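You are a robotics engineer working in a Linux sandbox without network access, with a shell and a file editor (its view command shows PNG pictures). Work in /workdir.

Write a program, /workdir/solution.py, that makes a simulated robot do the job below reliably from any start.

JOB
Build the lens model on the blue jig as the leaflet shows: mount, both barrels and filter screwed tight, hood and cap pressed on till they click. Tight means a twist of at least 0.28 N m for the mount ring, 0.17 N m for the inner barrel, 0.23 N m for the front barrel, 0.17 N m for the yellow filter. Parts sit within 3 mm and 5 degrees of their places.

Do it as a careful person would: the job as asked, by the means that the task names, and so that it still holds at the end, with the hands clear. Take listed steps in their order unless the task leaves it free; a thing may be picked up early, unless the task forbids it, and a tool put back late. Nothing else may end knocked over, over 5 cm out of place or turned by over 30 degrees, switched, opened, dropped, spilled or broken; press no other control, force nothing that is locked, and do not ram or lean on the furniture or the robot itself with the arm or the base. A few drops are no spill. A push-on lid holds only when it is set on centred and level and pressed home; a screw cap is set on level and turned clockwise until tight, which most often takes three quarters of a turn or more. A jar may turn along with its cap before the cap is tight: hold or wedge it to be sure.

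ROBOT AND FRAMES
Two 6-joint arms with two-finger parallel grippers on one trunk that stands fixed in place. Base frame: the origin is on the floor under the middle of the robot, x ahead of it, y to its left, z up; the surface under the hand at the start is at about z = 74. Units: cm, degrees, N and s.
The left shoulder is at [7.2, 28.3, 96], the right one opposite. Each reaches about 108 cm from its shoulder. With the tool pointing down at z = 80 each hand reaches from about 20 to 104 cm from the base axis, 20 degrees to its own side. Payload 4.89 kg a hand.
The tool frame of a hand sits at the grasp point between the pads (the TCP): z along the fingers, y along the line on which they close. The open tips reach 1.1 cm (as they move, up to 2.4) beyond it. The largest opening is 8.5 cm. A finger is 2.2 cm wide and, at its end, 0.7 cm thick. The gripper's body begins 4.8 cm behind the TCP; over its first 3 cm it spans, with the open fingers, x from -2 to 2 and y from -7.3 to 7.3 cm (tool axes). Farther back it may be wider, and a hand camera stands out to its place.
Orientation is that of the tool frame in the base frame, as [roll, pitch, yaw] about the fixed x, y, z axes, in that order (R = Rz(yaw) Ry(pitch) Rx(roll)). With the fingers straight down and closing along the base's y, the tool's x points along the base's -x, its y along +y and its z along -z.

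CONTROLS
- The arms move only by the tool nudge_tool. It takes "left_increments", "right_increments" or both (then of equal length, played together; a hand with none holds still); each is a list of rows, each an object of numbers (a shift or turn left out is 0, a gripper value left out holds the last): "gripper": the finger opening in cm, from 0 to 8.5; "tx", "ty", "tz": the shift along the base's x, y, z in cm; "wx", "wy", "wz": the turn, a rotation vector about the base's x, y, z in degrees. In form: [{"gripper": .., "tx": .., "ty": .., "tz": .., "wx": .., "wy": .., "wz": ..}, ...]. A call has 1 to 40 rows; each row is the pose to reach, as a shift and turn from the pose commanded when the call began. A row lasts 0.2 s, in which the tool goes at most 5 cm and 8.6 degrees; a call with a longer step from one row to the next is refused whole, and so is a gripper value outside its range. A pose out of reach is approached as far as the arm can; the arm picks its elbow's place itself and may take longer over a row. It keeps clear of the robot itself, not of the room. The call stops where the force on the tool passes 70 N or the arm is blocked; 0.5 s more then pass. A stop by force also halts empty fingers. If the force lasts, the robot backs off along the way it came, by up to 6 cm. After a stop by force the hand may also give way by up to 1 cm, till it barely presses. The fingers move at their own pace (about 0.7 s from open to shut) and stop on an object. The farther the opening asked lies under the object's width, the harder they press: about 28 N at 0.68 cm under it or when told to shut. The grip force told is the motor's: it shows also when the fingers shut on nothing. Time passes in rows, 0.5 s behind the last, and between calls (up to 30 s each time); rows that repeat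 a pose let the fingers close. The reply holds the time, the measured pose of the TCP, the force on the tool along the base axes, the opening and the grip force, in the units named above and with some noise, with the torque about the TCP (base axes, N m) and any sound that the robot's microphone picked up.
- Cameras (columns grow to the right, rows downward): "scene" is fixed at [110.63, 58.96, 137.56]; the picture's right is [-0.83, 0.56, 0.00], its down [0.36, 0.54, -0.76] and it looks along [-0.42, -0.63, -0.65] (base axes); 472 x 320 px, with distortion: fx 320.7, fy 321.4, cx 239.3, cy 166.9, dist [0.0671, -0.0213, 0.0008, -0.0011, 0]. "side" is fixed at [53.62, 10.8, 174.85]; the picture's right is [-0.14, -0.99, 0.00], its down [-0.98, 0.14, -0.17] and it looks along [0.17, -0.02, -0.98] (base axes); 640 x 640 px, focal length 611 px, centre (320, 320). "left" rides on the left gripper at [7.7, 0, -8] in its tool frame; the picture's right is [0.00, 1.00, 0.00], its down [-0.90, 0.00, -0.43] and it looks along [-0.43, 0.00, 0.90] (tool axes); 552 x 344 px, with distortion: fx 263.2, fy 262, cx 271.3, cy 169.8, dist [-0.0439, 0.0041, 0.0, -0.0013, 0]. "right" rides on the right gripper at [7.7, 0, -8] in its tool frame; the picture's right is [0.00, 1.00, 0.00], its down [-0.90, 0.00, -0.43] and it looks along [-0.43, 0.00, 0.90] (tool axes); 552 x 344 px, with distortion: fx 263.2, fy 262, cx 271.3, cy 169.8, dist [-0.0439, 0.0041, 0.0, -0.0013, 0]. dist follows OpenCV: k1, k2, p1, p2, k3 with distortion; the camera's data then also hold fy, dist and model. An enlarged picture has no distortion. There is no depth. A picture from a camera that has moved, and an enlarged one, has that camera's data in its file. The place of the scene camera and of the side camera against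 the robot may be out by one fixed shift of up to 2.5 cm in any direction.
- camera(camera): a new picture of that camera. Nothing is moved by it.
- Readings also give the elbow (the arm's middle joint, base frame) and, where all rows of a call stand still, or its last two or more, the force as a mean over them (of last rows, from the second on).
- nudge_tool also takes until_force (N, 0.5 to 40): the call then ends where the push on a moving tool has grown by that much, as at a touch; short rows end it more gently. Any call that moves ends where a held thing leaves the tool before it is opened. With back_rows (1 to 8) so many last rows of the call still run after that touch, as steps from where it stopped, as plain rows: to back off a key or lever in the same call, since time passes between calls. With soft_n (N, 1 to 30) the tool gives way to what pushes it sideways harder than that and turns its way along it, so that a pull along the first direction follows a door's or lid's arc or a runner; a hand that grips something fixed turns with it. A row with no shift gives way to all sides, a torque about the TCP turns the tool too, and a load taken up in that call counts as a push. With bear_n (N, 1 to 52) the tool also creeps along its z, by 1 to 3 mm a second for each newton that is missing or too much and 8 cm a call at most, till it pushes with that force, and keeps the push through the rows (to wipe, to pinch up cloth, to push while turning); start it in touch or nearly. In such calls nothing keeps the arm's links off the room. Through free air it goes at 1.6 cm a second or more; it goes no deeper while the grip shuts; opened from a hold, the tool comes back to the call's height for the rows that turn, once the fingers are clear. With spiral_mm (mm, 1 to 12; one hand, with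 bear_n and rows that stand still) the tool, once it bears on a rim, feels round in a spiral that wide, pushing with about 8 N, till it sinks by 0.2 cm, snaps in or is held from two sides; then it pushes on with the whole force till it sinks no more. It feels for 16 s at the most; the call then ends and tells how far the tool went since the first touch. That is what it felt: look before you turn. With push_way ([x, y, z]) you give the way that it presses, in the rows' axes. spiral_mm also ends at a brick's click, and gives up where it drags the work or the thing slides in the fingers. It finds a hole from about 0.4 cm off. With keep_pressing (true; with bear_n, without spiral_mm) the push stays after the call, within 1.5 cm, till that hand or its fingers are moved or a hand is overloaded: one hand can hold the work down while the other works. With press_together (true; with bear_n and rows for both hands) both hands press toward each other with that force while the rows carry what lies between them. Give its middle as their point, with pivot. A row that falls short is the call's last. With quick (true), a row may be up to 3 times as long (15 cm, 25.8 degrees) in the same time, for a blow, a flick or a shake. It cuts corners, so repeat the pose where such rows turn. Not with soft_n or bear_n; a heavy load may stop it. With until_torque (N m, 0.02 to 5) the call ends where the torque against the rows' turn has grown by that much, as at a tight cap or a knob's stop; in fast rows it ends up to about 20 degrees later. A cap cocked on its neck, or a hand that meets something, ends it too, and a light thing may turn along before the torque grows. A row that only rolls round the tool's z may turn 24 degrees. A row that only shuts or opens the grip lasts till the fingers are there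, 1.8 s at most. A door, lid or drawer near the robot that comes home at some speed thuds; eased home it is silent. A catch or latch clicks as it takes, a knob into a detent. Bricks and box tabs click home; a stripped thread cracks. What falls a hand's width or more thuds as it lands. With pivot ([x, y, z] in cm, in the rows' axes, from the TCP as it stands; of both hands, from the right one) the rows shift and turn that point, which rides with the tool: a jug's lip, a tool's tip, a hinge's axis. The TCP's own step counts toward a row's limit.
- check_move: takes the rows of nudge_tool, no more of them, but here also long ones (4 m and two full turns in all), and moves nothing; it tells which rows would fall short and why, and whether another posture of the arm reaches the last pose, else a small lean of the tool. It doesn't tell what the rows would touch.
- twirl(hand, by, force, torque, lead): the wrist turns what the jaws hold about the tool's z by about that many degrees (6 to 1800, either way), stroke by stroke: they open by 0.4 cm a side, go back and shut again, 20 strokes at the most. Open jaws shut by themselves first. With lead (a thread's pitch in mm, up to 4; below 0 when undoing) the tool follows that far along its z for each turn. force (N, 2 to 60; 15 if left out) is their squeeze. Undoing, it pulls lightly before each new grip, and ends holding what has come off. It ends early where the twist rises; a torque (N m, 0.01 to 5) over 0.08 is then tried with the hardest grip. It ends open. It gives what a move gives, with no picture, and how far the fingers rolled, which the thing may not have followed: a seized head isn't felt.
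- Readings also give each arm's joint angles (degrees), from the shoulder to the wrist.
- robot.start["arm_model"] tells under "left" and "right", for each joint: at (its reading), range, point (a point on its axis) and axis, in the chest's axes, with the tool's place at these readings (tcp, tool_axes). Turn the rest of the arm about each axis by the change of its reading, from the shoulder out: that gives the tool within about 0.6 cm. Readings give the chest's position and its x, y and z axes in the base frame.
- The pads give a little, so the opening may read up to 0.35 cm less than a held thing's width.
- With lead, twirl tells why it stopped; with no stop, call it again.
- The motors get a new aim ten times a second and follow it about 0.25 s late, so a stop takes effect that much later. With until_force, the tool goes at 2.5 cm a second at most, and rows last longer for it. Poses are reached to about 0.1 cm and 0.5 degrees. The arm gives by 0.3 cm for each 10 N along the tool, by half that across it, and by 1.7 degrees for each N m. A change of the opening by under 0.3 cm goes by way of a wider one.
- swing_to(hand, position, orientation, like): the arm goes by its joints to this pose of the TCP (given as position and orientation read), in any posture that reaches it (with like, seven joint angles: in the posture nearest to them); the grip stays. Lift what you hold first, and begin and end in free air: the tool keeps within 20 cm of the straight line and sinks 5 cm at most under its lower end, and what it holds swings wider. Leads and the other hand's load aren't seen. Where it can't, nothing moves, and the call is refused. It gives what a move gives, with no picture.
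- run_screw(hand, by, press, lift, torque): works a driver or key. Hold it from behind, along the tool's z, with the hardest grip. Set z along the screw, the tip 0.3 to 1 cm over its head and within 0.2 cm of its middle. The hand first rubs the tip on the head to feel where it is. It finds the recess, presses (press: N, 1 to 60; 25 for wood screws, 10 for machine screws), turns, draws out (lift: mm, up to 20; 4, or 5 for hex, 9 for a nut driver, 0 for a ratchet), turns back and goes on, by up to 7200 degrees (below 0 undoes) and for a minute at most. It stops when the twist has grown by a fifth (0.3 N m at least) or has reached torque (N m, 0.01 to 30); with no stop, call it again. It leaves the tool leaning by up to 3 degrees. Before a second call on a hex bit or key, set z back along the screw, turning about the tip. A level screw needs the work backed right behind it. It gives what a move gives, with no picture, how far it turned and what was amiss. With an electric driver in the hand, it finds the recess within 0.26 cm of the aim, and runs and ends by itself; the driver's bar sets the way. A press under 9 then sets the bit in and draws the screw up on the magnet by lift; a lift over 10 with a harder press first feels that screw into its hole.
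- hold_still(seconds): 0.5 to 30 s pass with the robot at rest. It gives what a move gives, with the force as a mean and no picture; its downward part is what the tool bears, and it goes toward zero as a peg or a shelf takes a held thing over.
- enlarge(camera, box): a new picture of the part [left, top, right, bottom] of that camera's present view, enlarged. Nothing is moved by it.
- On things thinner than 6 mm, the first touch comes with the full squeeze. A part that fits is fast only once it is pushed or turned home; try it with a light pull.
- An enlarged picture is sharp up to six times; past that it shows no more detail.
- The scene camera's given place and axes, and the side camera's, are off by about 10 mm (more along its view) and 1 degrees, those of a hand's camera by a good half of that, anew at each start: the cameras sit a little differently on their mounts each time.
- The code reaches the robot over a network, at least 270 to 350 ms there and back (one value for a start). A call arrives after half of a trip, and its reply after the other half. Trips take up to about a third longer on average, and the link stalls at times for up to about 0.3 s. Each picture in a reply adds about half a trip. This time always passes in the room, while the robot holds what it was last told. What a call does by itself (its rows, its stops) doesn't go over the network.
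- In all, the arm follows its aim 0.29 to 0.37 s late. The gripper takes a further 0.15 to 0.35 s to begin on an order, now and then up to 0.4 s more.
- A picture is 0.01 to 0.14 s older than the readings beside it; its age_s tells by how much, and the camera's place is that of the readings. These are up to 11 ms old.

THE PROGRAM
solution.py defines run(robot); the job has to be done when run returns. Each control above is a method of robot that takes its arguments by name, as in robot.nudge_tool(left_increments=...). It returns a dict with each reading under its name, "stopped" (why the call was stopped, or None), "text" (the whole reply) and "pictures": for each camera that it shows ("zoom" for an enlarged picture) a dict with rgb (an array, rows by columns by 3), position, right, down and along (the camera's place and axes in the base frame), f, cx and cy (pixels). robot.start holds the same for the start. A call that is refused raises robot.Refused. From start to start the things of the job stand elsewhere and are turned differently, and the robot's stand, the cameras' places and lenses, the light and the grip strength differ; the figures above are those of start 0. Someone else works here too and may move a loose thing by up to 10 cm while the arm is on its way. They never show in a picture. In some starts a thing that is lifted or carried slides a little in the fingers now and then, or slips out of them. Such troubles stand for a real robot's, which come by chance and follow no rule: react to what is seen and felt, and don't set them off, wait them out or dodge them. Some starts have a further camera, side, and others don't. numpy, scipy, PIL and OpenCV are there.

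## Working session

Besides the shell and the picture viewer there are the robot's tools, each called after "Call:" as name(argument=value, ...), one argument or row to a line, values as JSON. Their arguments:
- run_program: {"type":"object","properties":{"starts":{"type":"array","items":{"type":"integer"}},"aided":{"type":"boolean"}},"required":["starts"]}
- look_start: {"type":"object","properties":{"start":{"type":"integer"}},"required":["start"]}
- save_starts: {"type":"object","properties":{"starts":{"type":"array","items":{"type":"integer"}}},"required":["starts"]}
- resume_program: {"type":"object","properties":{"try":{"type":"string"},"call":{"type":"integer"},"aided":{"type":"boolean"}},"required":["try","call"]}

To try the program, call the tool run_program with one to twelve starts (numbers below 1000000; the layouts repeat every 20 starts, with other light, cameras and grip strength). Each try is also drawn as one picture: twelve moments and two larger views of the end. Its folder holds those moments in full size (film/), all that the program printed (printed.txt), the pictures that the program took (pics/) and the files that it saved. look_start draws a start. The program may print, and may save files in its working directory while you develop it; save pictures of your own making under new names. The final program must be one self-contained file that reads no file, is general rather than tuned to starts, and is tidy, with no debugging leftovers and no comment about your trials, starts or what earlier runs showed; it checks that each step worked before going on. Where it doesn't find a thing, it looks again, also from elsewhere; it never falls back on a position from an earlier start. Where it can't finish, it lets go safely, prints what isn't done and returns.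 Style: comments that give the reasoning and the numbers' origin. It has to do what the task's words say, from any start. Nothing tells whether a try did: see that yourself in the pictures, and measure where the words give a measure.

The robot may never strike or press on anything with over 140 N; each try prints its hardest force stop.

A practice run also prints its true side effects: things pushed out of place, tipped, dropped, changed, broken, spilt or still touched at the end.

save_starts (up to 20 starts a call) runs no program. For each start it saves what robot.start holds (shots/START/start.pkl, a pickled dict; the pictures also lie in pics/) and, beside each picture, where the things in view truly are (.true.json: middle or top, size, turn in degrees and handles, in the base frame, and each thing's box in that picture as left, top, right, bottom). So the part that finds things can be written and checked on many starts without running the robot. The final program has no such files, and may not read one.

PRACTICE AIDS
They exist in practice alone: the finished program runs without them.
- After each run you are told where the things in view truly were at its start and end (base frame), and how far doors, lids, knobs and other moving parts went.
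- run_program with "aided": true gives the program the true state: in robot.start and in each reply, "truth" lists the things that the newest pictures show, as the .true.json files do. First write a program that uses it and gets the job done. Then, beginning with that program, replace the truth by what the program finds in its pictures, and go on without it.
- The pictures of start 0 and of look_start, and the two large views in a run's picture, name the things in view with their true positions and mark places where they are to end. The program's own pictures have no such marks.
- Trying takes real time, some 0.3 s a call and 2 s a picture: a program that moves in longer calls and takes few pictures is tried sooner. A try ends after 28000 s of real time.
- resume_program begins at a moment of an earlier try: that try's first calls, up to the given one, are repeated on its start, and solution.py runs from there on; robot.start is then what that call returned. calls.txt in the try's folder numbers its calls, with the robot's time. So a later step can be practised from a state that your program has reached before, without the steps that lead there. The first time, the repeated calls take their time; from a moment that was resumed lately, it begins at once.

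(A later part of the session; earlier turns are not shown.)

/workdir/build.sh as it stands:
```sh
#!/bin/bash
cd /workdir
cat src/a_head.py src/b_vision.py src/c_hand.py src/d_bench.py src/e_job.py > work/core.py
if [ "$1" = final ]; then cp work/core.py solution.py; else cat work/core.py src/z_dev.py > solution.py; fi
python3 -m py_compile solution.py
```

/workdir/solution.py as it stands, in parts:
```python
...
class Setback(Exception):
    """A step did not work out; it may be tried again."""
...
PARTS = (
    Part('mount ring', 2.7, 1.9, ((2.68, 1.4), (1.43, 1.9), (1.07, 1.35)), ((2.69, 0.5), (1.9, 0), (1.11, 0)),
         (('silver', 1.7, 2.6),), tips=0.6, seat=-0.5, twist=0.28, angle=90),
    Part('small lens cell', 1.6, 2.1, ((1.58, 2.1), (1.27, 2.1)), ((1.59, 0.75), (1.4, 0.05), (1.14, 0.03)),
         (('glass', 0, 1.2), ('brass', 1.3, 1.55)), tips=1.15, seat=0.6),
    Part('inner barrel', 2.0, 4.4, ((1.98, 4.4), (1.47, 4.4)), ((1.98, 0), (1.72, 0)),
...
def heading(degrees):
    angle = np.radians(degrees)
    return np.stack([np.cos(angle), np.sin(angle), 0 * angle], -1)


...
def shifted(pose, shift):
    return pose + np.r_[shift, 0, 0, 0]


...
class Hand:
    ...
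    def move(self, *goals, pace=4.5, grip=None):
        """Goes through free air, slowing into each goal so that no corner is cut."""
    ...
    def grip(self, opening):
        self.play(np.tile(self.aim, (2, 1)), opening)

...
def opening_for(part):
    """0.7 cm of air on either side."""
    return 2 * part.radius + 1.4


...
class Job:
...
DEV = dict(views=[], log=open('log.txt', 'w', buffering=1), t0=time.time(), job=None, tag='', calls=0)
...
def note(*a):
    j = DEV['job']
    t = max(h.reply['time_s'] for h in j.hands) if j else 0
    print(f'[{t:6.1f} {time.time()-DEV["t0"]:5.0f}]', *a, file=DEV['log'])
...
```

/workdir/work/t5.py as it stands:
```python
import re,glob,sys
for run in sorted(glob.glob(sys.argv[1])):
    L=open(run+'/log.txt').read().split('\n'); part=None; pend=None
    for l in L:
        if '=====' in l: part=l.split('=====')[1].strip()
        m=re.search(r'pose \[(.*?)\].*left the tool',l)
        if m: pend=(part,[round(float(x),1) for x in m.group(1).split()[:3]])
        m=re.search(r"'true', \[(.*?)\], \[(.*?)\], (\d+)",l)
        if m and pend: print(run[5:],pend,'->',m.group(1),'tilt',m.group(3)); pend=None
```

View /workdir/work/leaf.png

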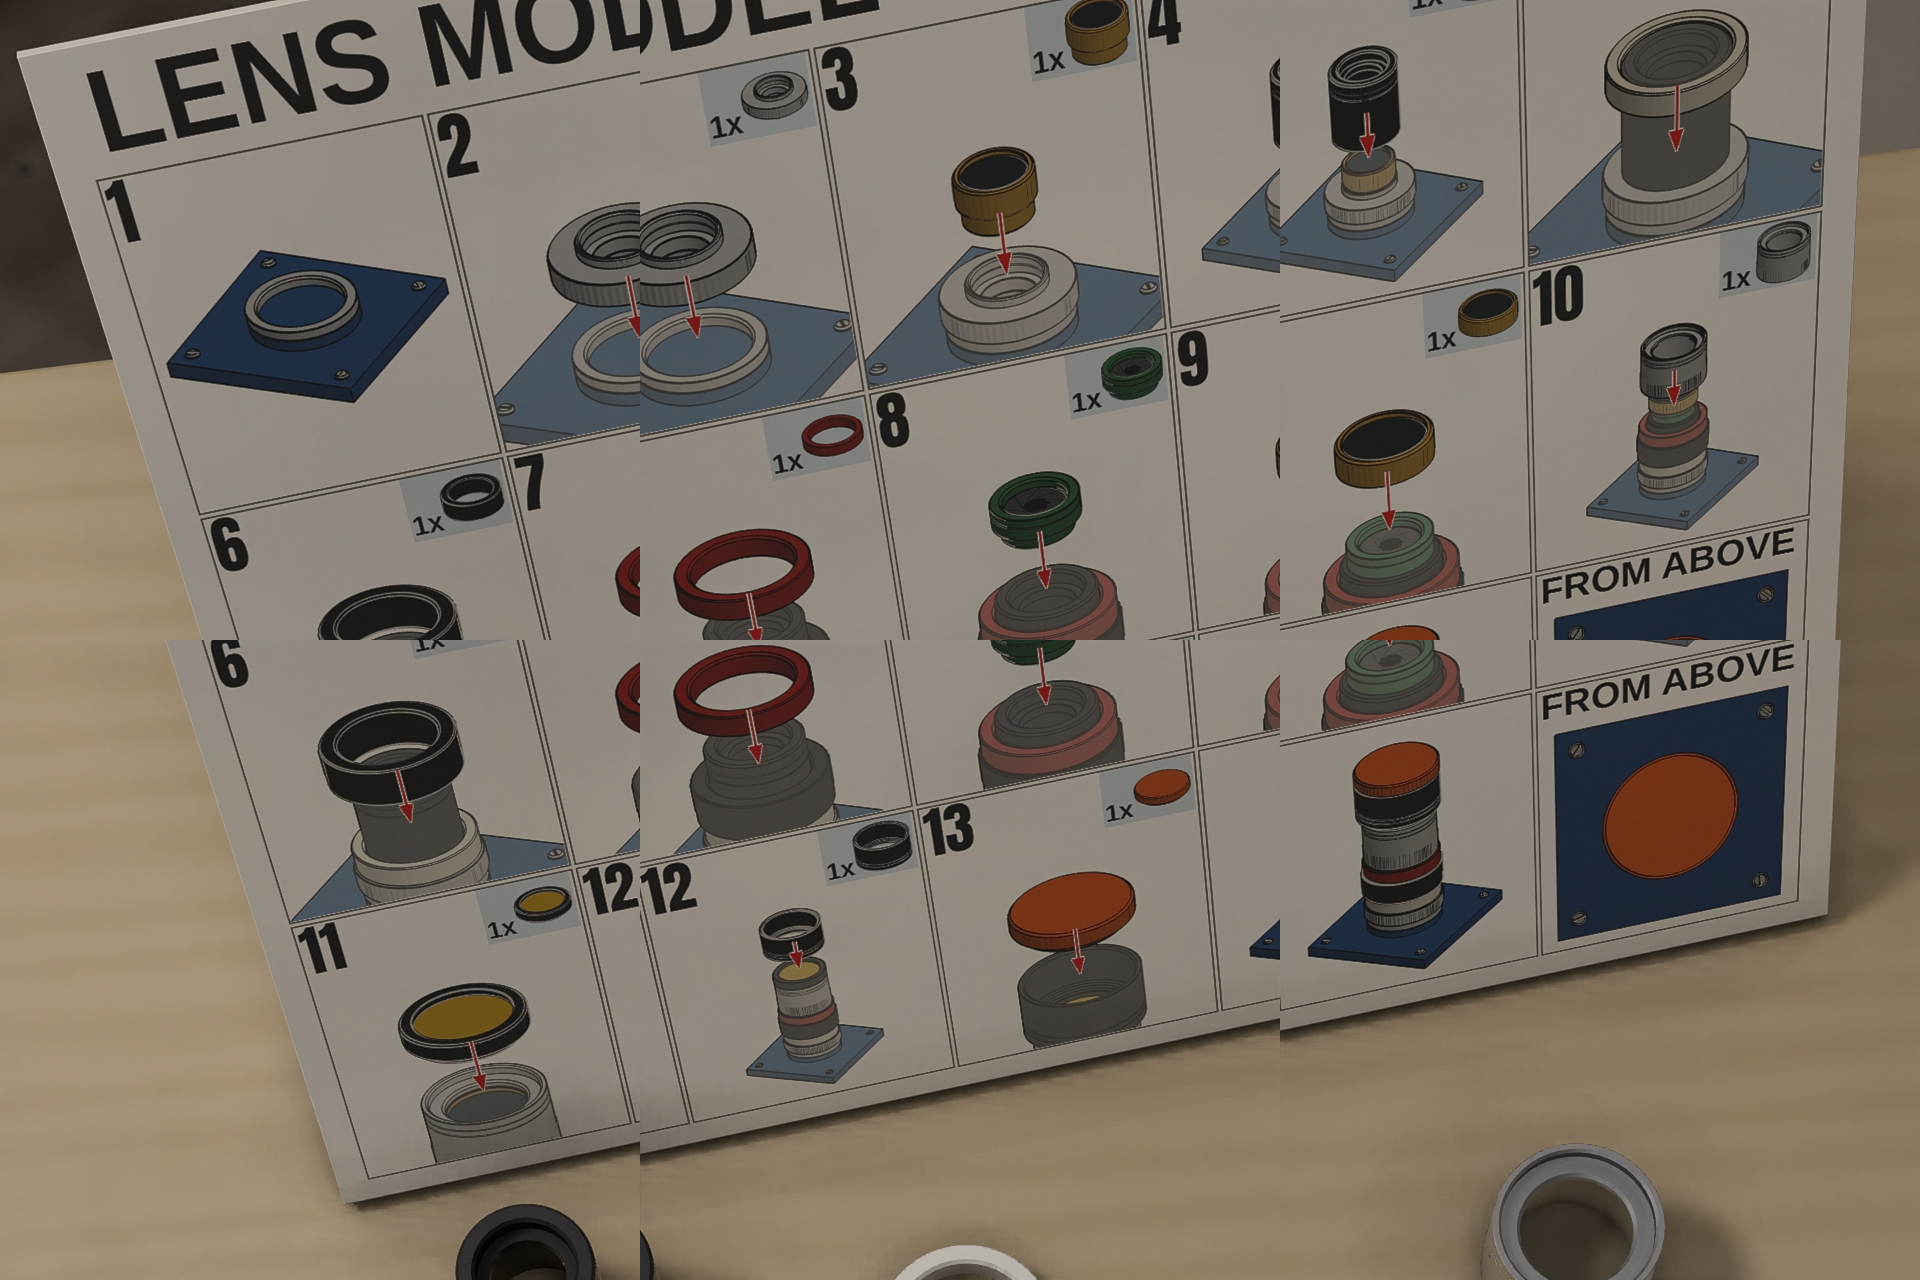

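```bash
cd /workdir && cat work/t3.py; python3 work/t3.py 'runs/017_*' 2>&1 | cut -c1-250 | tail -50
```

```text
import re,glob,sys
for run in sorted(glob.glob(sys.argv[1])):
    L=open(run+'/log.txt').read().split('\n')
    print(run)
    last=None; row=''
    for l in L:
        if '=====' in l:
            if row: print(row)
            row='  '+l.split('=====')[1][:11].ljust(12)
        m=re.search(r'picture \d+ (\w+)',l)
        if m: last=m.group(1)
        m=re.search(r'fit .*change \[(.*?)\].*support (\S+)',l)
        if m and last in('check_hold','check_seat'):
            c=[float(x) for x in m.group(1).split()]
            row+=f' {last[6]}({c[0]:.2f},{c[1]:.2f}|{m.group(2)})'
        if '!!' in l: row+=' !!'+l.split('!!')[1][:40]
    print(row)
   scale ring 
   focus ring 
   aperture r 
   iris unit  
   large lens 
   front barr 
   yellow fil 
   lens hood  
   hood cap   
runs/017_start34
   mount ring 
   small lens  !! set_on the small lens cell has shifted 
   small lens 
   inner barr 
   scale ring 
   focus ring 
   aperture r 
   iris unit  
   large lens 
   front barr 
   yellow fil 
   lens hood  
   hood cap   
runs/017_start40
   mount ring 
   small lens 
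   inner barr 
   scale ring 
   focus ring 
   aperture r 
   iris unit  
   large lens 
   front barr 
   yellow fil 
   lens hood  
   hood cap   
runs/017_start42
   mount ring  !! pick the fingers missed the mount ring
   mount ring 
   small lens 
   inner barr 
   scale ring 
   focus ring 
   aperture r 
   iris unit  
   large lens 
   front barr 
   yellow fil 
   lens hood  
   hood cap   
```

```bash
cd /workdir && grep -h -E "POSE|strays|!!" runs/017_*/log.txt | cut -c1-210; python3 work/t5.py 'runs/017_*'; grep -h -E "route" runs/017_*/log.txt | awk '{print $NF}' | sort -n | head
```

```text
[ 216.6   311]   !! pick the right hand did not get through (stopped in row 7 (right hand): the held thing left the tool; the commanded pose is now the measured one)
[ 242.8   350] strays [array([96.9, -8.8]), array([80.1, -3.7]), array([78.9,  4.1])]
[ 276.8   372] POSE inner barrel 4 spot [96.6  -8.62 74.  ] score 0.46 [96.8  -8.65 76.17] tilt 0 ('true', [96.8, -8.7, 76.2], [74.0, 78.4], 0)
[ 754.0   902]   !! set_down the left hand did not get through (stopped in row 7 (left hand): the held thing left the tool; the commanded pose is now the measured one)
[ 778.3   925] strays [array([92.1,  9.5]), array([79.2, -3.7])]
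[ 803.3   947] POSE yellow filter 4 spot [92.46  9.38 74.  ] score 0.45 [92.7   9.44 74.54] tilt 1 ('true', [92.8, 9.4, 74.6], [74.0, 75.2], 0)
[ 820.1   963]   !! pick the left hand did not get through (stopped in row 7 (left hand): the held thing left the tool; the commanded pose is now the measured one)
[ 843.4   988] strays [array([91.5,  9.2]), array([117.9,  45.2]), array([79.2, -3.7])]
[ 869.9  1013] POSE yellow filter 4 spot [92.1  9.2 74. ] score 0.45 [92.23  9.24 74.58] tilt 1 ('true', [92.3, 9.2, 74.6], [74.0, 75.2], 0)
[ 998.4  1156]   !! set_on the left hand did not get through (stopped in row 10 (left hand): the held thing left the tool; the commanded pose is now the measured one)
[1020.5  1172] strays [array([69.6,  4.4])]
[1044.6  1191] POSE lens hood 4 spot [69.6  4.7 74. ] score 0.43 [69.66  4.75 75.38] tilt 0 ('true', [69.7, 4.7, 75.4], [74.0, 76.8], 0)
[ 371.9   480]   !! set_on the scale ring has shifted in the fingers
[ 410.0   524] strays [array([68.4, 17. ]), array([34.5, -7.6]), array([35.1, 19.1])]
[ 445.8   548] POSE scale ring 4 spot [68.88 16.94 73.99] score 0.47 [68.93 16.98 74.48] tilt 0 ('true', [68.9, 17.0, 74.5], [74.0, 75.0], 0)
[ 531.5   626]   !! set_on the right hand did not get through (stopped in row 8 (right hand): the held thing left the tool; the commanded pose is now the measured one)
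[ 556.8   655] strays [array([ 78.9, -22. ]), array([34.8, -8.2]), array([ 34.8, -41.8])]
[ 583.6   677] POSE aperture ring 4 spot [ 79.14 -22.12  73.99] score 0.48 [ 79.23 -22.17  74.47] tilt 1 ('true', [79.2, -22.1, 74.5], [74.0, 75.0], 0)
[ 699.0   776]   !! set_on the right hand did not get through (stopped in row 7 (right hand): the held thing left the tool; the commanded pose is now the measured one)
[ 724.9   805] strays [array([86.7, -5.8]), array([35.1,  7.1]), array([ 35.1, -16. ])]
[ 749.2   827] POSE large lens cell 4 spot [87.06 -5.74 73.99] score 0.49 [87.12 -5.7  74.81] tilt 0 ('true', [87.1, -5.7, 74.8], [74.0, 75.6], 0)
[ 585.7   601]   !! set_down the right hand did not get through (stopped in row 6 (right hand): the held thing left the tool; the commanded pose is now the measured one)
[ 612.9   628] strays [array([91.5,  1.7]), array([79.8,  5.9])]
[ 640.5   650] POSE front barrel 4 spot [90.84  1.64 73.97] score 0.43 [91.15  1.78 75.74] tilt 180 ('true', [91.2, 1.7, 75.8], [74.0, 77.5], 180)
[ 710.5   705] strays [array([82.2, -2.2]), array([79.8,  5.9]), array([87.9,  7.4])]
[ 733.8   725] POSE front barrel 4 spot [81.84 -2.32 73.97] score 0.38 [81.77 -2.36 76.54] tilt 90 ('true', [81.8, -2.4, 76.5], [73.6, 79.4], 90)
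[ 799.0   781] strays [array([82.8, -2.8]), array([79.8,  5.6]), array([78.6, 12.8])]
[ 822.0   802] POSE front barrel 4 spot [82.38 -2.5  73.97] score 0.46 [82.52 -2.33 75.73] tilt 1 ('true', [82.5, -2.4, 75.7], [74.0, 77.5], 0)
[ 381.9   447]   !! set_on the left hand did not get through (stopped in row 11 (left hand): the held thing left the tool; the commanded pose is now the measured one)
[ 403.4   475] strays [array([75.6, 16.7]), array([87. , 12.2]), array([ 39.3, -45.4])]
[ 436.4   500] POSE scale ring 4 spot [75.18 17.12 74.01] score 0.47 [75.33 17.1  74.49] tilt 0 ('true', [75.4, 17.1, 74.5], [74.0, 75.0], 0)
[ 766.7   875]   !! set_on the left hand did not get through (stopped in row 13 (left hand): the held thing left the tool; the commanded pose is now the measured one)
[ 788.4   896] strays [array([75.3,  3.2]), array([87. , 11.9]), array([ 39.3, -44.8])]
[ 813.4   917] POSE yellow filter 4 spot [75.54  3.08 74.01] score 0.43 [75.73  3.11 74.54] tilt 0 ('true', [75.8, 3.1, 74.6], [74.0, 75.2], 0)
[ 188.9   248]   !! set_on the small lens cell has shifted in the fingers
[ 229.3   302] strays [array([60., -1.]), array([101.4, -41.2]), array([117.3,  57.8])]
[ 266.3   330] POSE small lens cell 4 spot [59.88 -1.06 74.01] score 0.44 [60.02 -0.98 75.02] tilt 0 ('true', [60.1, -0.9, 75.1], [74.0, 76.1], 0)
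[ 140.4   228]   !! pick the fingers missed the mount ring
[ 169.1   272] strays [array([84.6,  3.2]), array([117.3, -52. ]), array([102.3, -38.8])]
[ 212.2   308] POSE mount ring 4 spot [84.54  3.26 74.  ] score 0.41 [84.67  3.41 75.02] tilt 1 ('true', [84.7, 3.4, 74.9], [74.0, 75.9], 0)
017_start12 ('inner barrel', [96.5, -9.0, 84.4]) -> 96.8, -8.7, 76.2 tilt 0
017_start12 ('yellow filter', [89.9, 11.1, 82.3]) -> 92.8, 9.4, 74.6 tilt 0
017_start12 ('yellow filter', [92.7, 9.5, 82.1]) -> 92.3, 9.2, 74.6 tilt 0
017_start12 ('lens hood', [76.0, 3.0, 82.6]) -> 69.7, 4.7, 75.4 tilt 0
017_start19 ('aperture ring', [78.7, -10.2, 81.8]) -> 79.2, -22.1, 74.5 tilt 0
017_start19 ('large lens cell', [84.1, -2.1, 82.3]) -> 87.1, -5.7, 74.8 tilt 0
017_start24 ('front barrel', [83.8, -2.7, 83.5]) -> 91.2, 1.7, 75.8 tilt 180
017_start26 ('scale ring', [75.5, 17.0, 84.7]) -> 75.4, 17.1, 74.5 tilt 0
017_start26 ('yellow filter', [76.2, 3.9, 86.0]) -> 75.8, 3.1, 74.6 tilt 0
0.71
1.18
```

```bash
cd /workdir && grep -B14 -A9 "has shifted" runs/017_start19/log.txt | cut -c1-230;  grep -B14 -A9 "has shifted" runs/017_start34/log.txt | cut -c1-230; sed -i "s/last in('check_hold','check_seat')/last in('look_at_hold','set_on')/; s/{last\[6\]}/{last[0]}/" work/t3.py; python3 work/t3.py 'runs/017_start2[4-7]' | cut -c1-200
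```

```text
[ 345.5   455]    picture 30 sight
[ 345.5   455]    match scale ring 0.84 [ 66.88 -13.94  73.99] moved [0.16 0.08]
[ 345.5   455]    fit scale ring (0, 1) [ 66.86 -13.93  73.99] change [-0.02  0.01  0.  ] [0. 0.] support 0.96 ('true', [66.8, -13.9, 74.5], [74.0, 75.0], 0)
[ 350.3   458]    play left {'until_force': 6.0} grip None pose [ 66.79 -13.87  76.19   0.08  -0.12 -99.7 ] off [-0.07  0.06 -0.04] F [0.6, 0.4, -1.0] w 6.64 0.1  
[ 350.3   458]    settled [-0.07  0.06 -0.04  0.08 -0.12 -0.33]
[ 352.9   460]    play left {} grip 0 pose [ 66.79 -13.87  76.2    0.08  -0.11 -99.3 ] off [-0.03  0.03 -0.01] F [-1.1, -0.6, 0.0] w 5.14 20.6  
[ 352.9   461]    picture 31 look_at_hold
[ 352.9   461]    fit scale ring (0, 1) [ 66.88 -13.94  73.99] change [ 0.09 -0.02  0.  ] [0. 0.] support 0.92 ('true', [66.8, -13.9, 74.5], [74.0, 75.0], 0)
[ 360.8   469]    picture 32 look_at_hold
[ 360.8   469]    fit scale ring (0, 1) [78.08  5.02 83.01] change [-0.03  0.01 -0.  ] [0. 0.] support 0.75 ('true', [78.0, 5.0, 83.5], [83.0, 84.0], 0)
[ 362.7   470]    settled [ 0.02 -0.   -0.    0.08 -0.11  0.01]
[ 368.7   476]    play left {'until_force': 8.0, 'soft_n': 1} grip None pose [ 78.05   5.06  79.63  -0.02  -0.1  -99.3 ] off [ 0.05 -0.    0.88] F [-0.2, 1.4, 0.7] w 5.14 20.5 stopped in row 26 (left hand): the force on the tool c
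[ 371.9   480]    picture 33 look_at_hold
[ 371.9   480]    fit scale ring (0, 1) [78.13  5.19 82.82] change [-0.03  0.16 -0.  ] [0. 0.] support 0.29 ('true', [78.1, 5.0, 82.8], [82.3, 83.3], 0)
[ 371.9   480]   !! set_on the scale ring has shifted in the fingers
[ 373.6   481]    play left {'until_force': 12.0} grip None pose [ 78.06   4.96  85.15   0.08  -0.11 -99.3 ] off [ 0.03 -0.12  0.02] F [-0.1, -0.7, -0.8] w 5.14 19.9  
[ 380.2   487]    play left {'until_force': 4.0} grip None pose [ 68.88  17.14  77.7    0.08  -0.11 -99.3 ] off [-0.04  0.08 -0.  ] F [1.2, -0.2, -0.1] w 5.14 20.4  
[ 382.7   490]    play left {'until_force': 3.0} grip None pose [ 68.87  17.05  76.72   0.08  -0.11 -99.3 ] off [-0.05 -0.01  1.32] F [0.6, -1.0, 0.4] w 5.14 20.3 stopped in row 9 (left hand): the force on the tool changed by as m
[ 386.7   492] set down
[ 386.7   492] ===== scale ring
[ 391.3   496]    picture 34 survey
[ 394.2   499]    picture 35 survey
[ 397.1   501]    picture 36 survey
[ 404.1   506]    picture 37 survey
[ 154.3   216]    settled [ 0.01  0.06 -0.04  0.35  0.08 -0.  ]
[ 154.3   232]    twirl 1440 [73.02, 5.0, 78.08] [179.7, 0.0, -126.4] ['fingers rolled: 82.0', 'strokes: 3', 'stopped: the twist at the wrist rose to the torque asked for']
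[ 172.5   233] ===== small lens cell
[ 172.5   234] grasp small lens cell right [ 56.28 -12.94  77.49   0.     0.    49.68] True room [4.63]
[ 175.5   236]    picture 22 sight
[ 175.5   236]    match small lens cell 0.72 [ 56.4  -12.9   74.01] moved [0.12 0.04]
[ 175.5   236]    fit small lens cell (0, 1) [ 56.35 -12.95  74.01] change [-0.05 -0.05  0.  ] [0. 0.] support 0.68 ('true', [56.4, -12.9, 75.1], [74.0, 76.1], 0)
[ 180.6   239]    play right {'until_force': 6.0} grip None pose [ 56.43 -12.96  77.49  -0.01   0.14  49.5 ] off [ 0.08 -0.01  0.  ] F [0.4, 0.0, -1.0] w 4.65 0.1  
[ 180.6   239]    settled [ 0.08 -0.01  0.   -0.01  0.14 -0.18]
[ 182.5   240]    play right {} grip 0 pose [ 56.4  -12.96  77.49  -0.06  -0.08  49.5 ] off [ 0.01 -0.    0.  ] F [0.3, 0.0, -0.2] w 3.17 33.8  
[ 182.5   241]    picture 23 look_at_hold
[ 182.5   242]    fit small lens cell (0, 1) [ 56.35 -13.01  74.01] change [-0.03 -0.03 -0.  ] [0. 0.] support 0.57 ('true', [56.4, -12.9, 75.1], [74.0, 76.1], 0)
[ 188.9   247]    picture 24 look_at_hold
[ 188.9   248]    fit small lens cell (0, 1) [73.06  5.07 78.86] change [0.1  0.09 0.  ] [0. 0.] support 0.41 ('true', [73.0, 5.0, 79.9], [78.9, 81.0], 0)
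[ 188.9   248]   !! set_on the small lens cell has shifted in the fingers
[ 190.5   249]    play right {'until_force': 12.0} grip None pose [73.01  4.86 82.34  0.01 -0.14 49.5 ] off [ 0.01 -0.1  -0.07] F [-0.6, 0.0, 0.2] w 3.17 33.7  
[ 196.7   254]    play right {'until_force': 4.0} grip None pose [59.94 -1.1  78.95 -0.06 -0.08 49.5 ] off [-0.08 -0.11 -0.04] F [-1.2, -0.8, -0.5] w 3.17 33.5  
[ 200.0   256]    play right {'until_force': 3.0} grip None pose [60.06 -0.98 77.48  0.01 -0.14 49.5 ] off [0.04 0.01 0.79] F [0.9, 0.0, 0.7] w 3.17 33.9 stopped in row 12 (right hand): the force on the tool changed by as much as 
[ 204.0   259] set down
[ 204.0   259] ===== small lens cell
[ 210.4   264]    picture 25 survey
[ 213.5   267]    picture 26 survey
[ 216.4   269]    picture 27 survey
[ 223.3   273]    picture 28 survey
runs/017_start24
   mount ring  l(-0.09,0.10|0.48) l(-0.10,-0.06|0.46) s(0.05,0.02|0.49)
   small lens  l(-0.00,0.02|0.66) l(0.01,0.03|0.62) s(-0.01,0.01|0.58)
   inner barr  l(-0.01,0.05|0.69) l(-0.00,0.06|0.73) s(-0.02,0.04|0.78)
   scale ring  l(0.01,0.10|0.91) l(-0.01,0.07|0.84) l(0.02,0.04|0.81) s(0.08,-0.03|0.43)
   focus ring  l(-0.00,0.07|0.71) l(0.01,0.02|0.71) s(0.05,0.03|0.54)
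   aperture r  l(0.01,0.05|0.83) l(-0.01,0.07|0.88) l(-0.00,0.00|0.89) s(0.01,0.05|0.54)
   iris unit   l(-0.01,0.08|0.73) l(-0.04,0.04|0.71) s(0.02,-0.01|0.66)
   large lens  l(0.03,0.09|0.71) l(-0.01,-0.01|0.66) s(0.01,-0.04|0.77)
   front barr  l(-0.02,-0.01|0.71) !! set_down the right hand did not get thr
   front barr  l(-0.02,0.09|0.65) l(-0.01,-0.00|0.60) s(-0.01,-0.00|0.78)
   yellow fil  l(-0.03,0.10|0.67) l(0.05,-0.04|0.71) s(-0.07,-0.01|0.85)
   lens hood   l(-0.06,-0.04|0.66) l(0.00,-0.02|0.63) s(0.03,-0.03|0.69)
   hood cap    l(-0.01,-0.02|0.80) l(-0.02,-0.03|0.72) s(0.02,0.00|0.88)
runs/017_start26
   mount ring  l(0.03,-0.01|0.53) l(-0.06,0.02|0.50) s(0.03,-0.02|0.56)
   small lens  l(0.01,0.02|0.62) l(0.03,-0.02|0.62) l(0.03,-0.02|0.60) s(0.07,0.00|0.74)
   inner barr  l(0.04,0.00|0.53) l(0.01,0.03|0.54) s(-0.01,-0.01|0.68)
   scale ring  l(0.00,-0.03|0.88) !! set_on the left hand did not get throug
   scale ring  l(0.00,-0.06|0.88) l(-0.00,0.02|0.68) s(0.04,0.03|0.47)
   focus ring  l(0.01,-0.00|0.44) l(-0.01,-0.00|0.43) s(0.02,-0.02|0.40)
   aperture r  l(0.00,-0.02|0.82) l(-0.03,-0.02|0.79) s(0.06,-0.02|0.60)
   iris unit   l(0.01,-0.05|0.67) l(0.02,0.03|0.62) s(0.12,-0.01|0.62)
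   large lens  l(0.00,-0.07|0.68) l(0.05,-0.00|0.66) s(0.07,-0.04|0.81)
   front barr  l(-0.07,0.01|0.50) l(-0.06,0.06|0.65) l(-0.03,0.00|0.63) s(-0.02,0.01|0.78)
   yellow fil  l(0.03,-0.07|0.67) !! set_on the left hand did not get throug
   yellow fil  l(-0.05,-0.07|0.59) l(-0.00,-0.03|0.61) s(0.05,-0.08|0.67)
   lens hood   l(-0.02,-0.03|0.60) l(-0.02,0.00|0.60) s(0.07,-0.03|0.67)
   hood cap    l(-0.06,0.10|0.76) l(0.02,-0.03|0.74) l(-0.00,0.01|0.66) s(-0.00,-0.02|0.86)
runs/017_start27
   mount ring  l(0.03,0.00|0.60) l(-0.00,0.04|0.53) l(-0.05,0.03|0.50) s(-0.01,0.01|0.49)
   small lens  l(0.05,0.01|0.39) l(-0.09,-0.11|0.43) l(-0.04,0.05|0.39) s(-0.02,-0.04|0.58)
   inner barr  l(0.03,0.00|0.46) l(-0.01,0.04|0.44) s(0.06,0.15|0.53)
   scale ring  l(0.06,0.04|0.87) l(-0.04,-0.02|0.76) s(-0.01,0.07|0.39)
   focus ring  l(0.04,-0.03|0.63) l(0.04,0.01|0.71) s(0.01,0.01|0.52)
   aperture r  l(-0.00,-0.03|0.83) l(0.02,-0.02|0.81) l(0.01,0.02|0.82) s(0.07,-0.00|0.51)
   iris unit   l(-0.05,-0.00|0.67) l(-0.02,0.03|0.68) s(0.03,0.01|0.67)
   large lens  l(0.05,0.02|0.71) l(0.08,-0.01|0.66) s(0.10,0.01|0.78)
   front barr  l(-0.02,-0.04|0.62) l(-0.01,-0.01|0.64) l(-0.02,0.01|0.57) s(-0.00,-0.01|0.79)
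   yellow fil  l(-0.03,-0.04|0.67) l(0.01,0.01|0.68) l(-0.00,-0.01|0.73) s(-0.06,0.02|0.76)
   lens hood   l(0.03,-0.03|0.67) l(0.05,0.02|0.57) s(0.05,-0.02|0.69)
   hood cap    l(0.13,0.01|0.41) l(0.06,0.05|0.72) l(0.00,-0.02|0.62) s(0.02,-0.03|0.91)
```

```bash
cd /workdir && rm -rf work/src_v17 && cp -r src work/src_v17 && cat > work/exp4.py <<'E'

_check = Job.check_hold
def _drop(j):
    hand, part = j.hold.hand, j.hold.part
    if 'rng' not in DEV:
        DEV['rng'] = np.random.default_rng(int(1000 * j.hands[0].first_position[0] + 100000 * j.hands[1].first_position[1] ** 2) + SEED)
        DEV['todo'] = set(DEV['rng'].permutation(12)[:4].tolist())
    k = PARTS.index(part)
    if k in DEV['todo']:
        DEV['todo'].remove(k)
        r = DEV['rng'].choice([0.1, 0.3, 0.5, 0.8, 1.3]); off = r * heading(DEV['rng'].uniform(0, 360))
        hand.move(shifted(hand.aim, off))
        hand.grip(opening_for(part))
        note('DROP', part.name, r, 'call', DEV['calls'])
        raise Setback(f'DROPPED {part.name} {r}')
    _check(j)
Job.check_hold = _drop
E
./build.sh; (echo "SEED=0"; cat work/exp4.py) >> solution.py
```

```text
(no output)
```

Call:
run_program(
  starts=[10,28,29,40,23,42,34,31],
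  aided=true,
)

```text
start 10: the program ran to its end; ended at 3705 s after 1476 calls; force stops 0; side effects: none; picture: runs/018_start10/film.png
truly, at the start (base frame, cm): small lens cell middle [60.5, -12.1, 75.1], turned 21.0 degrees; scale ring middle [83.3, 9.7, 74.5], turned 100.0 degrees; ribbed focus ring middle [82.4, -2.5, 74.9], turned 24.0 degrees; aperture ring middle [80.5, -16.4, 74.5], turned -23.0 degrees; iris unit middle [44.9, 13.5, 74.8], turned -177.0 degrees; large lens cell middle [68.2, -8.6, 74.8], turned 48.0 degrees; mount ring middle [45.6, 27.2, 74.9], turned 77.0 degrees; inner barrel middle [59.1, 20.0, 76.2], turned -148.0 degrees; front barrel middle [63.2, -19.1, 75.7], turned -116.0 degrees; yellow filter middle [39.8, -4.2, 74.6], turned -170.0 degrees; lens hood middle [71.1, 31.7, 75.4], turned -90.0 degrees; hood cap middle [56.4, 8.7, 74.7], turned -95.0 degrees
truly, at the end (base frame, cm): small lens cell middle [68.0, 10.0, 77.6], turned 25.0 degrees; scale ring middle [68.0, 10.0, 77.4], turned 104.0 degrees; ribbed focus ring middle [68.0, 10.0, 78.8], turned 28.0 degrees; aperture ring middle [68.0, 10.0, 80.2], turned -24.0 degrees; iris unit middle [68.0, 10.0, 81.5], turned -173.0 degrees; large lens cell middle [68.0, 9.9, 82.7], turned -105.0 degrees; mount ring middle [68.0, 10.0, 76.4], turned -10.0 degrees; inner barrel middle [68.0, 10.0, 79.1], turned -144.0 degrees; front barrel middle [68.0, 10.0, 82.5], turned 159.0 degrees; yellow filter middle [68.0, 10.0, 84.5], turned -173.0 degrees; lens hood middle [78.2, 2.2, 75.4], turned -137.0 degrees; hood cap middle [78.0, 0.5, 77.4], turned -142.0 degrees
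DROPPED mount ring 0.5
DROPPED large lens cell 1.3
the large lens cell does not stand as it should; setting it upright
DROPPED yellow filter 0.8
the yellow filter does not stand as it should; setting it upright
DROPPED hood cap 0.3
the hood cap does not stand as it should; setting it upright
the hood cap does not stand as it should; setting it upright
the hood cap does not stand as it should; setting it upright
the hood cap does not stand as it should; setting it upright
the hood cap does not stand as it should; setting it upright
the hood cap does not stay upright
the hood cap is not where it was
the hood cap does not stand as it should; setting it upright
the hood cap does not stand as it should; setting it upright
the hood cap does not stand as it should; setting it upright
the hood cap does not stand as it should; setting it upright
the hood cap does not stand as it should; setting it upright
the hood cap does not stay upright
the hood cap is not where it was
the hood cap does not stand as it should; setting it upright
the hood cap does not stand as it should; setting it upright
the hood cap does not stand as it should; setting it upright
the hood cap does not stand as it should; setting it upright
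the hood cap does not stand as it should; setting it upright
the hood cap does not stay upright
the hood cap is not where it was
the hood cap does not stand as it should; setting it upright
the hood cap does not stand as it should; setting it upright
the hood cap does not stand as it should; setting it upright
the hood cap does not stand as it should; setting it upright
the hood cap does not stand as it should; setting it upright
the hood cap does not stay upright
the hood cap is not where it was
the hood cap does not stand as it should; setting it upright
the hood cap does not stand as it should; setting it upright
the hood cap does not stand as it should; setting it upright
the hood cap does not stand as it should; setting it upright
the hood cap does not stand as it should; setting it upright
the hood cap does not stay upright
the hood cap is not where it was
the hood cap does not stand as it should; setting it upright
the hood cap does not stand as it should; setting it upright
the hood cap does not stand as it should; setting it upright
the hood cap does not stand as it should; setting it upright
the hood cap does not stand as it should; setting it upright
the hood cap does not stay upright
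Giving up: no success in 12 goes. Not done: hood cap

start 28: the program ran to its end; ended at 1510 s after 526 calls; force stops 0; side effects: none; picture: runs/018_start28/film.png
truly, at the start (base frame, cm): small lens cell middle [68.9, -5.7, 75.1], turned 36.0 degrees; scale ring middle [56.8, 8.1, 74.5], turned 132.0 degrees; ribbed focus ring middle [44.6, 5.5, 74.9], turned 115.0 degrees; aperture ring middle [71.7, -26.8, 74.5], turned -133.0 degrees; iris unit middle [81.8, 33.2, 74.8], turned 21.0 degrees; large lens cell middle [48.4, 19.4, 74.8], turned 130.0 degrees; mount ring middle [52.0, 36.5, 74.9], turned -137.0 degrees; inner barrel middle [76.9, 20.9, 76.2], turned -133.0 degrees; front barrel middle [66.4, 17.7, 75.7], turned -152.0 degrees; yellow filter middle [55.4, -2.8, 74.6], turned -39.0 degrees; lens hood middle [76.6, 8.1, 75.4], turned 81.0 degrees; hood cap middle [80.5, -25.5, 74.7], turned 163.0 degrees
truly, at the end (base frame, cm): small lens cell middle [68.0, 4.9, 77.6], turned 41.0 degrees; scale ring middle [68.0, 5.0, 77.4], turned 131.0 degrees; ribbed focus ring middle [68.0, 4.9, 78.8], turned 114.0 degrees; aperture ring middle [68.0, 4.9, 80.2], turned -133.0 degrees; iris unit middle [68.0, 5.0, 81.5], turned 18.0 degrees; large lens cell middle [68.1, 4.9, 82.7], turned 125.0 degrees; mount ring middle [68.0, 5.0, 76.4], turned 139.0 degrees; inner barrel middle [68.0, 5.0, 79.1], turned -128.0 degrees; front barrel middle [68.0, 5.0, 82.5], turned -51.0 degrees; yellow filter middle [68.0, 5.0, 84.5], turned -37.0 degrees; lens hood middle [68.0, 5.0, 86.0], turned 81.0 degrees; hood cap middle [68.3, 4.8, 88.3], turned 168.0 degrees
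DROPPED aperture ring 0.5
the aperture ring does not stand as it should; setting it upright
DROPPED front barrel 1.3
the front barrel does not stand as it should; setting it upright
DROPPED yellow filter 0.1
DROPPED hood cap 0.8
Giving up: the hood cap is nowhere to be seen. Not done: hood cap

start 29: the program ran to its end; ended at 4486 s after 1580 calls; force stops 0; side effects: none; picture: runs/018_start29/film.png
truly, at the start (base frame, cm): small lens cell middle [53.5, 5.1, 75.1], turned -88.0 degrees; scale ring middle [64.6, -2.4, 74.5], turned -36.0 degrees; ribbed focus ring middle [72.9, 42.7, 74.9], turned 149.0 degrees; aperture ring middle [89.3, -13.2, 74.5], turned -172.0 degrees; iris unit middle [62.3, 7.4, 74.8], turned 7.0 degrees; large lens cell middle [64.5, 14.4, 74.8], turned -81.0 degrees; mount ring middle [77.0, -3.7, 74.9], turned -19.0 degrees; inner barrel middle [63.2, 31.5, 76.2], turned -61.0 degrees; front barrel middle [64.3, -17.8, 75.7], turned -131.0 degrees; yellow filter middle [54.4, 13.7, 74.6], turned 39.0 degrees; lens hood middle [83.5, 19.7, 75.4], turned -80.0 degrees; hood cap middle [72.4, 21.3, 74.7], turned 61.0 degrees; leaflet middle [101.8, 13.1, 87.3], turned -94.0 degrees
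truly, at the end (base frame, cm): small lens cell middle [73.0, 10.0, 77.6], turned -88.0 degrees; scale ring middle [73.0, 10.0, 77.4], turned -38.0 degrees; ribbed focus ring middle [73.0, 10.0, 78.8], turned 12.0 degrees; aperture ring middle [73.0, 10.0, 80.2], turned -174.0 degrees; iris unit middle [73.0, 10.0, 81.5], turned 3.0 degrees; large lens cell middle [72.9, 10.0, 82.7], turned -73.0 degrees; mount ring middle [73.0, 10.0, 76.4], turned -107.0 degrees; inner barrel middle [73.0, 10.0, 79.1], turned -60.0 degrees; front barrel middle [73.0, 10.0, 82.5], turned 126.0 degrees; yellow filter middle [73.0, 10.0, 84.5], turned 27.0 degrees; lens hood middle [57.9, 7.5, 76.9], turned -171.0 degrees; hood cap middle [74.5, 9.5, 85.7], turned -107.0 degrees
DROPPED focus ring 0.8
DROPPED iris unit 0.5
the iris unit does not stand as it should; setting it upright
DROPPED large lens cell 0.1
DROPPED hood cap 1.3
the hood cap does not stand as it should; setting it upright
the hood cap does not stand as it should; setting it upright
the hood cap does not stand as it should; setting it upright
the hood cap does not stand as it should; setting it upright
the hood cap does not stand as it should; setting it upright
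the hood cap does not stay upright
the right hand did not get through (out of reach)
the hood cap does not stand as it should; setting it upright
the hood cap does not stand as it should; setting it upright
the left hand did not get through (out of reach)
the hood cap does not stand as it should; setting it upright
the hood cap does not stand as it should; setting it upright
the hood cap does not stand as it should; setting it upright
the hood cap does not stand as it should; setting it upright
the hood cap does not stand as it should; setting it upright
the hood cap does not stay upright
the hood cap is not where it was
the hood cap does not stand as it should; setting it upright
the hood cap does not stand as it should; setting it upright
the hood cap does not stand as it should; setting it upright
the hood cap does not stand as it should; setting it upright
the fingers missed the hood cap
the hood cap does not stand as it should; setting it upright
the left hand did not get through (out of reach)
the left hand did not get through (out of reach)
the hood cap does not stand as it should; setting it upright
the hood cap does not stand as it should; setting it upright
the hood cap does not stand as it should; setting it upright
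the hood cap does not stand as it should; setting it upright
Giving up: the hood cap is nowhere to be seen. Not done: hood cap

start 40: the program ran to its end; ended at 2482 s after 874 calls; force stops 0; side effects: none; picture: runs/018_start40/film.png
truly, at the start (base frame, cm): small lens cell middle [87.2, -22.6, 75.1], turned -130.0 degrees; scale ring middle [90.6, 9.2, 74.5], turned 117.0 degrees; ribbed focus ring middle [74.8, 19.0, 74.9], turned -31.0 degrees; aperture ring middle [79.4, -17.3, 74.5], turned 56.0 degrees; iris unit middle [72.8, -4.1, 74.8], turned 110.0 degrees; large lens cell middle [66.3, -7.3, 74.8], turned 44.0 degrees; mount ring middle [84.7, 37.7, 74.9], turned 101.0 degrees; inner barrel middle [92.6, 19.8, 76.2], turned -64.0 degrees; front barrel middle [90.6, -7.0, 75.7], turned 125.0 degrees; yellow filter middle [57.0, -8.0, 74.6], turned -86.0 degrees; lens hood middle [74.3, 39.7, 75.4], turned 100.0 degrees; hood cap middle [66.7, 5.1, 74.7], turned -96.0 degrees
truly, at the end (base frame, cm): small lens cell middle [78.0, 5.0, 77.6], turned -15.0 degrees; scale ring middle [78.0, 4.9, 77.4], turned 124.0 degrees; ribbed focus ring middle [78.0, 5.0, 78.8], turned -31.0 degrees; aperture ring middle [78.1, 5.0, 80.2], turned 56.0 degrees; iris unit middle [78.0, 4.9, 81.5], turned 109.0 degrees; large lens cell middle [78.1, 4.9, 82.7], turned 44.0 degrees; mount ring middle [78.0, 5.0, 76.4], turned 15.0 degrees; inner barrel middle [78.0, 5.0, 79.1], turned 58.0 degrees; front barrel middle [97.0, -6.6, 76.5], turned 42.0 degrees; yellow filter middle [57.0, -8.0, 74.6], turned -86.0 degrees; lens hood middle [74.3, 39.7, 75.4], turned 100.0 degrees; hood cap middle [66.7, 5.1, 74.7], turned -96.0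 degrees
DROPPED small lens cell 0.8
the small lens cell does not stand as it should; setting it upright
the small lens cell does not stand as it should; setting it upright
DROPPED inner barrel 0.8
the inner barrel does not stand as it should; setting it upright
the right hand did not get through (stopped in row 2 (right hand): the held thing left the tool; the commanded pose is now the measured one)
the front barrel does not stand as it should; setting it upright
the front barrel has fallen out of reach
the front barrel does not stand as it should; setting it upright
the front barrel has fallen out of reach
the front barrel does not stand as it should; setting it upright
the front barrel has fallen out of reach
the front barrel does not stand as it should; setting it upright
the front barrel has fallen out of reach
the front barrel does not stand as it should; setting it upright
the front barrel has fallen out of reach
the front barrel does not stand as it should; setting it upright
the front barrel has fallen out of reach
the front barrel does not stand as it should; setting it upright
the front barrel has fallen out of reach
the front barrel does not stand as it should; setting it upright
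the front barrel has fallen out of reach
the front barrel does not stand as it should; setting it upright
the front barrel has fallen out of reach
the front barrel does not stand as it should; setting it upright
the front barrel has fallen out of reach
the front barrel does not stand as it should; setting it upright
the front barrel has fallen out of reach
Giving up: no success in 12 goes. Not done: front barrel, yellow filter, lens hood, hood cap

start 23: the program ran to its end; ended at 1832 s after 632 calls; force stops 0; side effects: none; picture: runs/018_start23/film.png
truly, at the start (base frame, cm): small lens cell middle [87.4, 4.9, 75.1], turned 53.0 degrees; scale ring middle [75.7, -2.7, 74.5], turned -13.0 degrees; ribbed focus ring middle [56.1, 32.4, 74.9], turned 100.0 degrees; aperture ring middle [62.6, 9.4, 74.5], turned -168.0 degrees; iris unit middle [74.7, 34.0, 74.8], turned -73.0 degrees; large lens cell middle [67.0, 21.2, 74.8], turned 119.0 degrees; mount ring middle [75.2, 22.6, 74.9], turned -55.0 degrees; inner barrel middle [82.8, 44.2, 76.2], turned 56.0 degrees; front barrel middle [79.5, -15.8, 75.7], turned 140.0 degrees; yellow filter middle [66.5, 0.7, 74.6], turned 134.0 degrees; lens hood middle [105.7, 33.1, 75.4], turned 60.0 degrees; hood cap middle [88.0, 19.7, 74.7], turned -165.0 degrees
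truly, at the end (base frame, cm): small lens cell middle [78.0, 9.9, 77.6], turned 119.0 degrees; scale ring middle [78.1, 10.0, 77.4], turned -11.0 degrees; ribbed focus ring middle [78.0, 10.0, 78.8], turned 100.0 degrees; aperture ring middle [78.0, 10.0, 80.2], turned -166.0 degrees; iris unit middle [78.0, 10.0, 81.5], turned -58.0 degrees; large lens cell middle [78.0, 10.1, 82.7], turned 116.0 degrees; mount ring middle [78.0, 10.0, 76.4], turned -143.0 degrees; inner barrel middle [78.0, 10.0, 79.1], turned 57.0 degrees; front barrel middle [78.0, 10.0, 82.5], turned 137.0 degrees; yellow filter middle [78.0, 10.0, 84.5], turned 136.0 degrees; lens hood middle [78.0, 10.0, 86.0], turned 55.0 degrees; hood cap middle [78.0, 10.0, 87.7], turned -166.0 degrees
DROPPED small lens cell 0.1
the small lens cell does not stand as it should; setting it upright
the small lens cell does not come along
the small lens cell does not stand as it should; setting it upright
DROPPED iris unit 0.8
the iris unit does not stand as it should; setting it upright
DROPPED front barrel 0.5
the front barrel does not stand as it should; setting it upright
DROPPED yellow filter 0.3
the yellow filter does not stand as it should; setting it upright

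start 42: the program ran to its end; ended at 1478 s after 504 calls; force stops 0; side effects: none; picture: runs/018_start42/film.png
truly, at the start (base frame, cm): small lens cell middle [85.9, -9.1, 75.1], turned -82.0 degrees; scale ring middle [73.0, -7.9, 74.5], turned 66.0 degrees; ribbed focus ring middle [63.8, 39.4, 74.9], turned -129.0 degrees; aperture ring middle [63.4, -23.6, 74.5], turned 168.0 degrees; iris unit middle [63.3, 28.8, 74.8], turned 39.0 degrees; large lens cell middle [74.8, 24.3, 74.8], turned 80.0 degrees; mount ring middle [80.1, 0.8, 74.9], turned 107.0 degrees; inner barrel middle [85.8, 32.1, 76.2], turned 91.0 degrees; front barrel middle [85.3, -18.8, 75.7], turned -56.0 degrees; yellow filter middle [56.7, -11.4, 74.6], turned -144.0 degrees; lens hood middle [83.0, 43.6, 75.4], turned 55.0 degrees; hood cap middle [55.2, 19.0, 74.7], turned -125.0 degrees; leaflet middle [102.0, 7.2, 87.3], turned -87.0 degrees
truly, at the end (base frame, cm): small lens cell middle [73.0, 10.0, 77.6], turned -75.0 degrees; scale ring middle [73.0, 10.0, 77.4], turned -62.0 degrees; ribbed focus ring middle [73.0, 9.9, 78.8], turned -126.0 degrees; aperture ring middle [73.0, 10.0, 80.2], turned 175.0 degrees; iris unit middle [73.0, 10.0, 81.5], turned 41.0 degrees; large lens cell middle [73.0, 10.0, 82.7], turned 79.0 degrees; mount ring middle [73.0, 10.0, 76.4], turned 24.0 degrees; inner barrel middle [73.0, 10.0, 79.1], turned 99.0 degrees; front barrel middle [73.0, 10.0, 82.5], turned -146.0 degrees; yellow filter middle [73.0, 10.0, 84.5], turned -152.0 degrees; lens hood middle [73.0, 10.0, 86.0], turned 55.0 degrees; hood cap middle [73.0, 10.0, 87.7], turned -125.0 degrees
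DROPPED scale ring 0.5
DROPPED aperture ring 0.5
the aperture ring does not stand as it should; setting it upright
DROPPED iris unit 1.3
the iris unit does not stand as it should; setting it upright
DROPPED large lens cell 0.3

start 34: the program ran to its end; ended at 3926 s after 1428 calls; force stops 0; side effects: lens hood on the floor; picture: runs/018_start34/film.png
truly, at the start (base frame, cm): small lens cell middle [56.4, -12.9, 75.1], turned 140.0 degrees; scale ring middle [62.2, -21.7, 74.5], turned 112.0 degrees; ribbed focus ring middle [70.9, 32.4, 74.9], turned -14.0 degrees; aperture ring middle [82.4, -5.7, 74.5], turned -106.0 degrees; iris unit middle [63.3, 12.2, 74.8], turned -24.0 degrees; large lens cell middle [63.8, 20.6, 74.8], turned -166.0 degrees; mount ring middle [60.9, 1.2, 74.9], turned -137.0 degrees; inner barrel middle [81.1, 39.3, 76.2], turned 126.0 degrees; front barrel middle [76.9, -15.0, 75.7], turned 99.0 degrees; yellow filter middle [84.1, 9.0, 74.6], turned 135.0 degrees; lens hood middle [62.9, 31.5, 75.4], turned -7.0 degrees; hood cap middle [78.2, 18.5, 74.7], turned -9.0 degrees
truly, at the end (base frame, cm): small lens cell middle [73.0, 5.0, 77.6], turned 145.0 degrees; scale ring middle [73.1, 4.9, 77.4], turned 110.0 degrees; ribbed focus ring middle [73.0, 5.0, 78.8], turned -14.0 degrees; aperture ring middle [73.0, 5.0, 80.2], turned -103.0 degrees; iris unit middle [73.0, 5.0, 81.5], turned -23.0 degrees; large lens cell middle [73.1, 5.0, 82.7], turned -166.0 degrees; mount ring middle [73.0, 5.0, 76.4], turned 139.0 degrees; inner barrel middle [73.0, 5.0, 79.1], turned 132.0 degrees; front barrel middle [73.0, 5.0, 82.5], turned 22.0 degrees; yellow filter middle [73.0, 5.0, 84.5], turned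 128.0 degrees; lens hood middle [-43.5, 183.1, 2.9], turned 87.0 degrees; hood cap middle [78.2, 18.5, 74.7], turned -9.0 degrees
the right hand did not get through (stopped in row 8 (right hand): the held thing left the tool; the commanded pose is now the measured one)
DROPPED scale ring 0.1
DROPPED yellow filter 0.8
the yellow filter does not stand as it should; setting it upright
the yellow filter does not come along
DROPPED lens hood 0.3
the left hand did not get through (out of reach)
the left hand did not get through (out of reach)
the left hand did not get through (out of reach)
the right hand did not get through (out of reach)
the right hand did not get through (out of reach)
the left hand did not get through (out of reach)
the left hand did not get through (out of reach)
the right hand did not get through (out of reach)
the right hand did not get through (out of reach)
the left hand did not get through (out of reach)
the right hand did not get through (out of reach)
Giving up: no success in 12 goes. Not done: lens hood, hood cap

start 31: the program ran to its end; ended at 1424 s after 479 calls; force stops 0; side effects: none; picture: runs/018_start31/film.png
truly, at the start (base frame, cm): small lens cell middle [67.0, -22.2, 75.1], turned -70.0 degrees; scale ring middle [72.4, -11.8, 74.5], turned 26.0 degrees; ribbed focus ring middle [71.5, 25.4, 74.9], turned 12.0 degrees; aperture ring middle [97.4, -16.0, 74.5], turned -86.0 degrees; iris unit middle [91.3, 20.1, 74.8], turned -146.0 degrees; large lens cell middle [70.6, 17.6, 74.8], turned 64.0 degrees; mount ring middle [67.0, -0.7, 74.9], turned -123.0 degrees; inner barrel middle [98.2, 21.5, 76.2], turned -72.0 degrees; front barrel middle [92.6, 1.8, 75.7], turned -141.0 degrees; yellow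 filter middle [78.0, -27.9, 74.6], turned -157.0 degrees; lens hood middle [83.9, 22.0, 75.4], turned -2.0 degrees; hood cap middle [89.8, -10.7, 74.7], turned -94.0 degrees
truly, at the end (base frame, cm): small lens cell middle [83.0, 5.1, 77.6], turned -71.0 degrees; scale ring middle [83.0, 5.0, 77.4], turned 26.0 degrees; ribbed focus ring middle [82.9, 5.0, 78.8], turned 69.0 degrees; aperture ring middle [83.0, 5.0, 80.2], turned -86.0 degrees; iris unit middle [83.0, 5.0, 81.5], turned -147.0 degrees; large lens cell middle [83.0, 5.0, 82.7], turned 60.0 degrees; mount ring middle [83.0, 5.0, 76.4], turned 153.0 degrees; inner barrel middle [83.0, 5.0, 79.1], turned -69.0 degrees; front barrel middle [83.0, 5.0, 82.5], turned 141.0 degrees; yellow filter middle [83.0, 5.0, 84.5], turned -166.0 degrees; lens hood middle [83.0, 5.0, 86.0], turned -3.0 degrees; hood cap middle [83.0, 5.0, 87.7], turned -95.0 degrees
DROPPED mount ring 0.3
DROPPED small lens cell 0.1
DROPPED focus ring 1.3
DROPPED yellow filter 0.8
the yellow filter does not stand as it should; setting it upright
```

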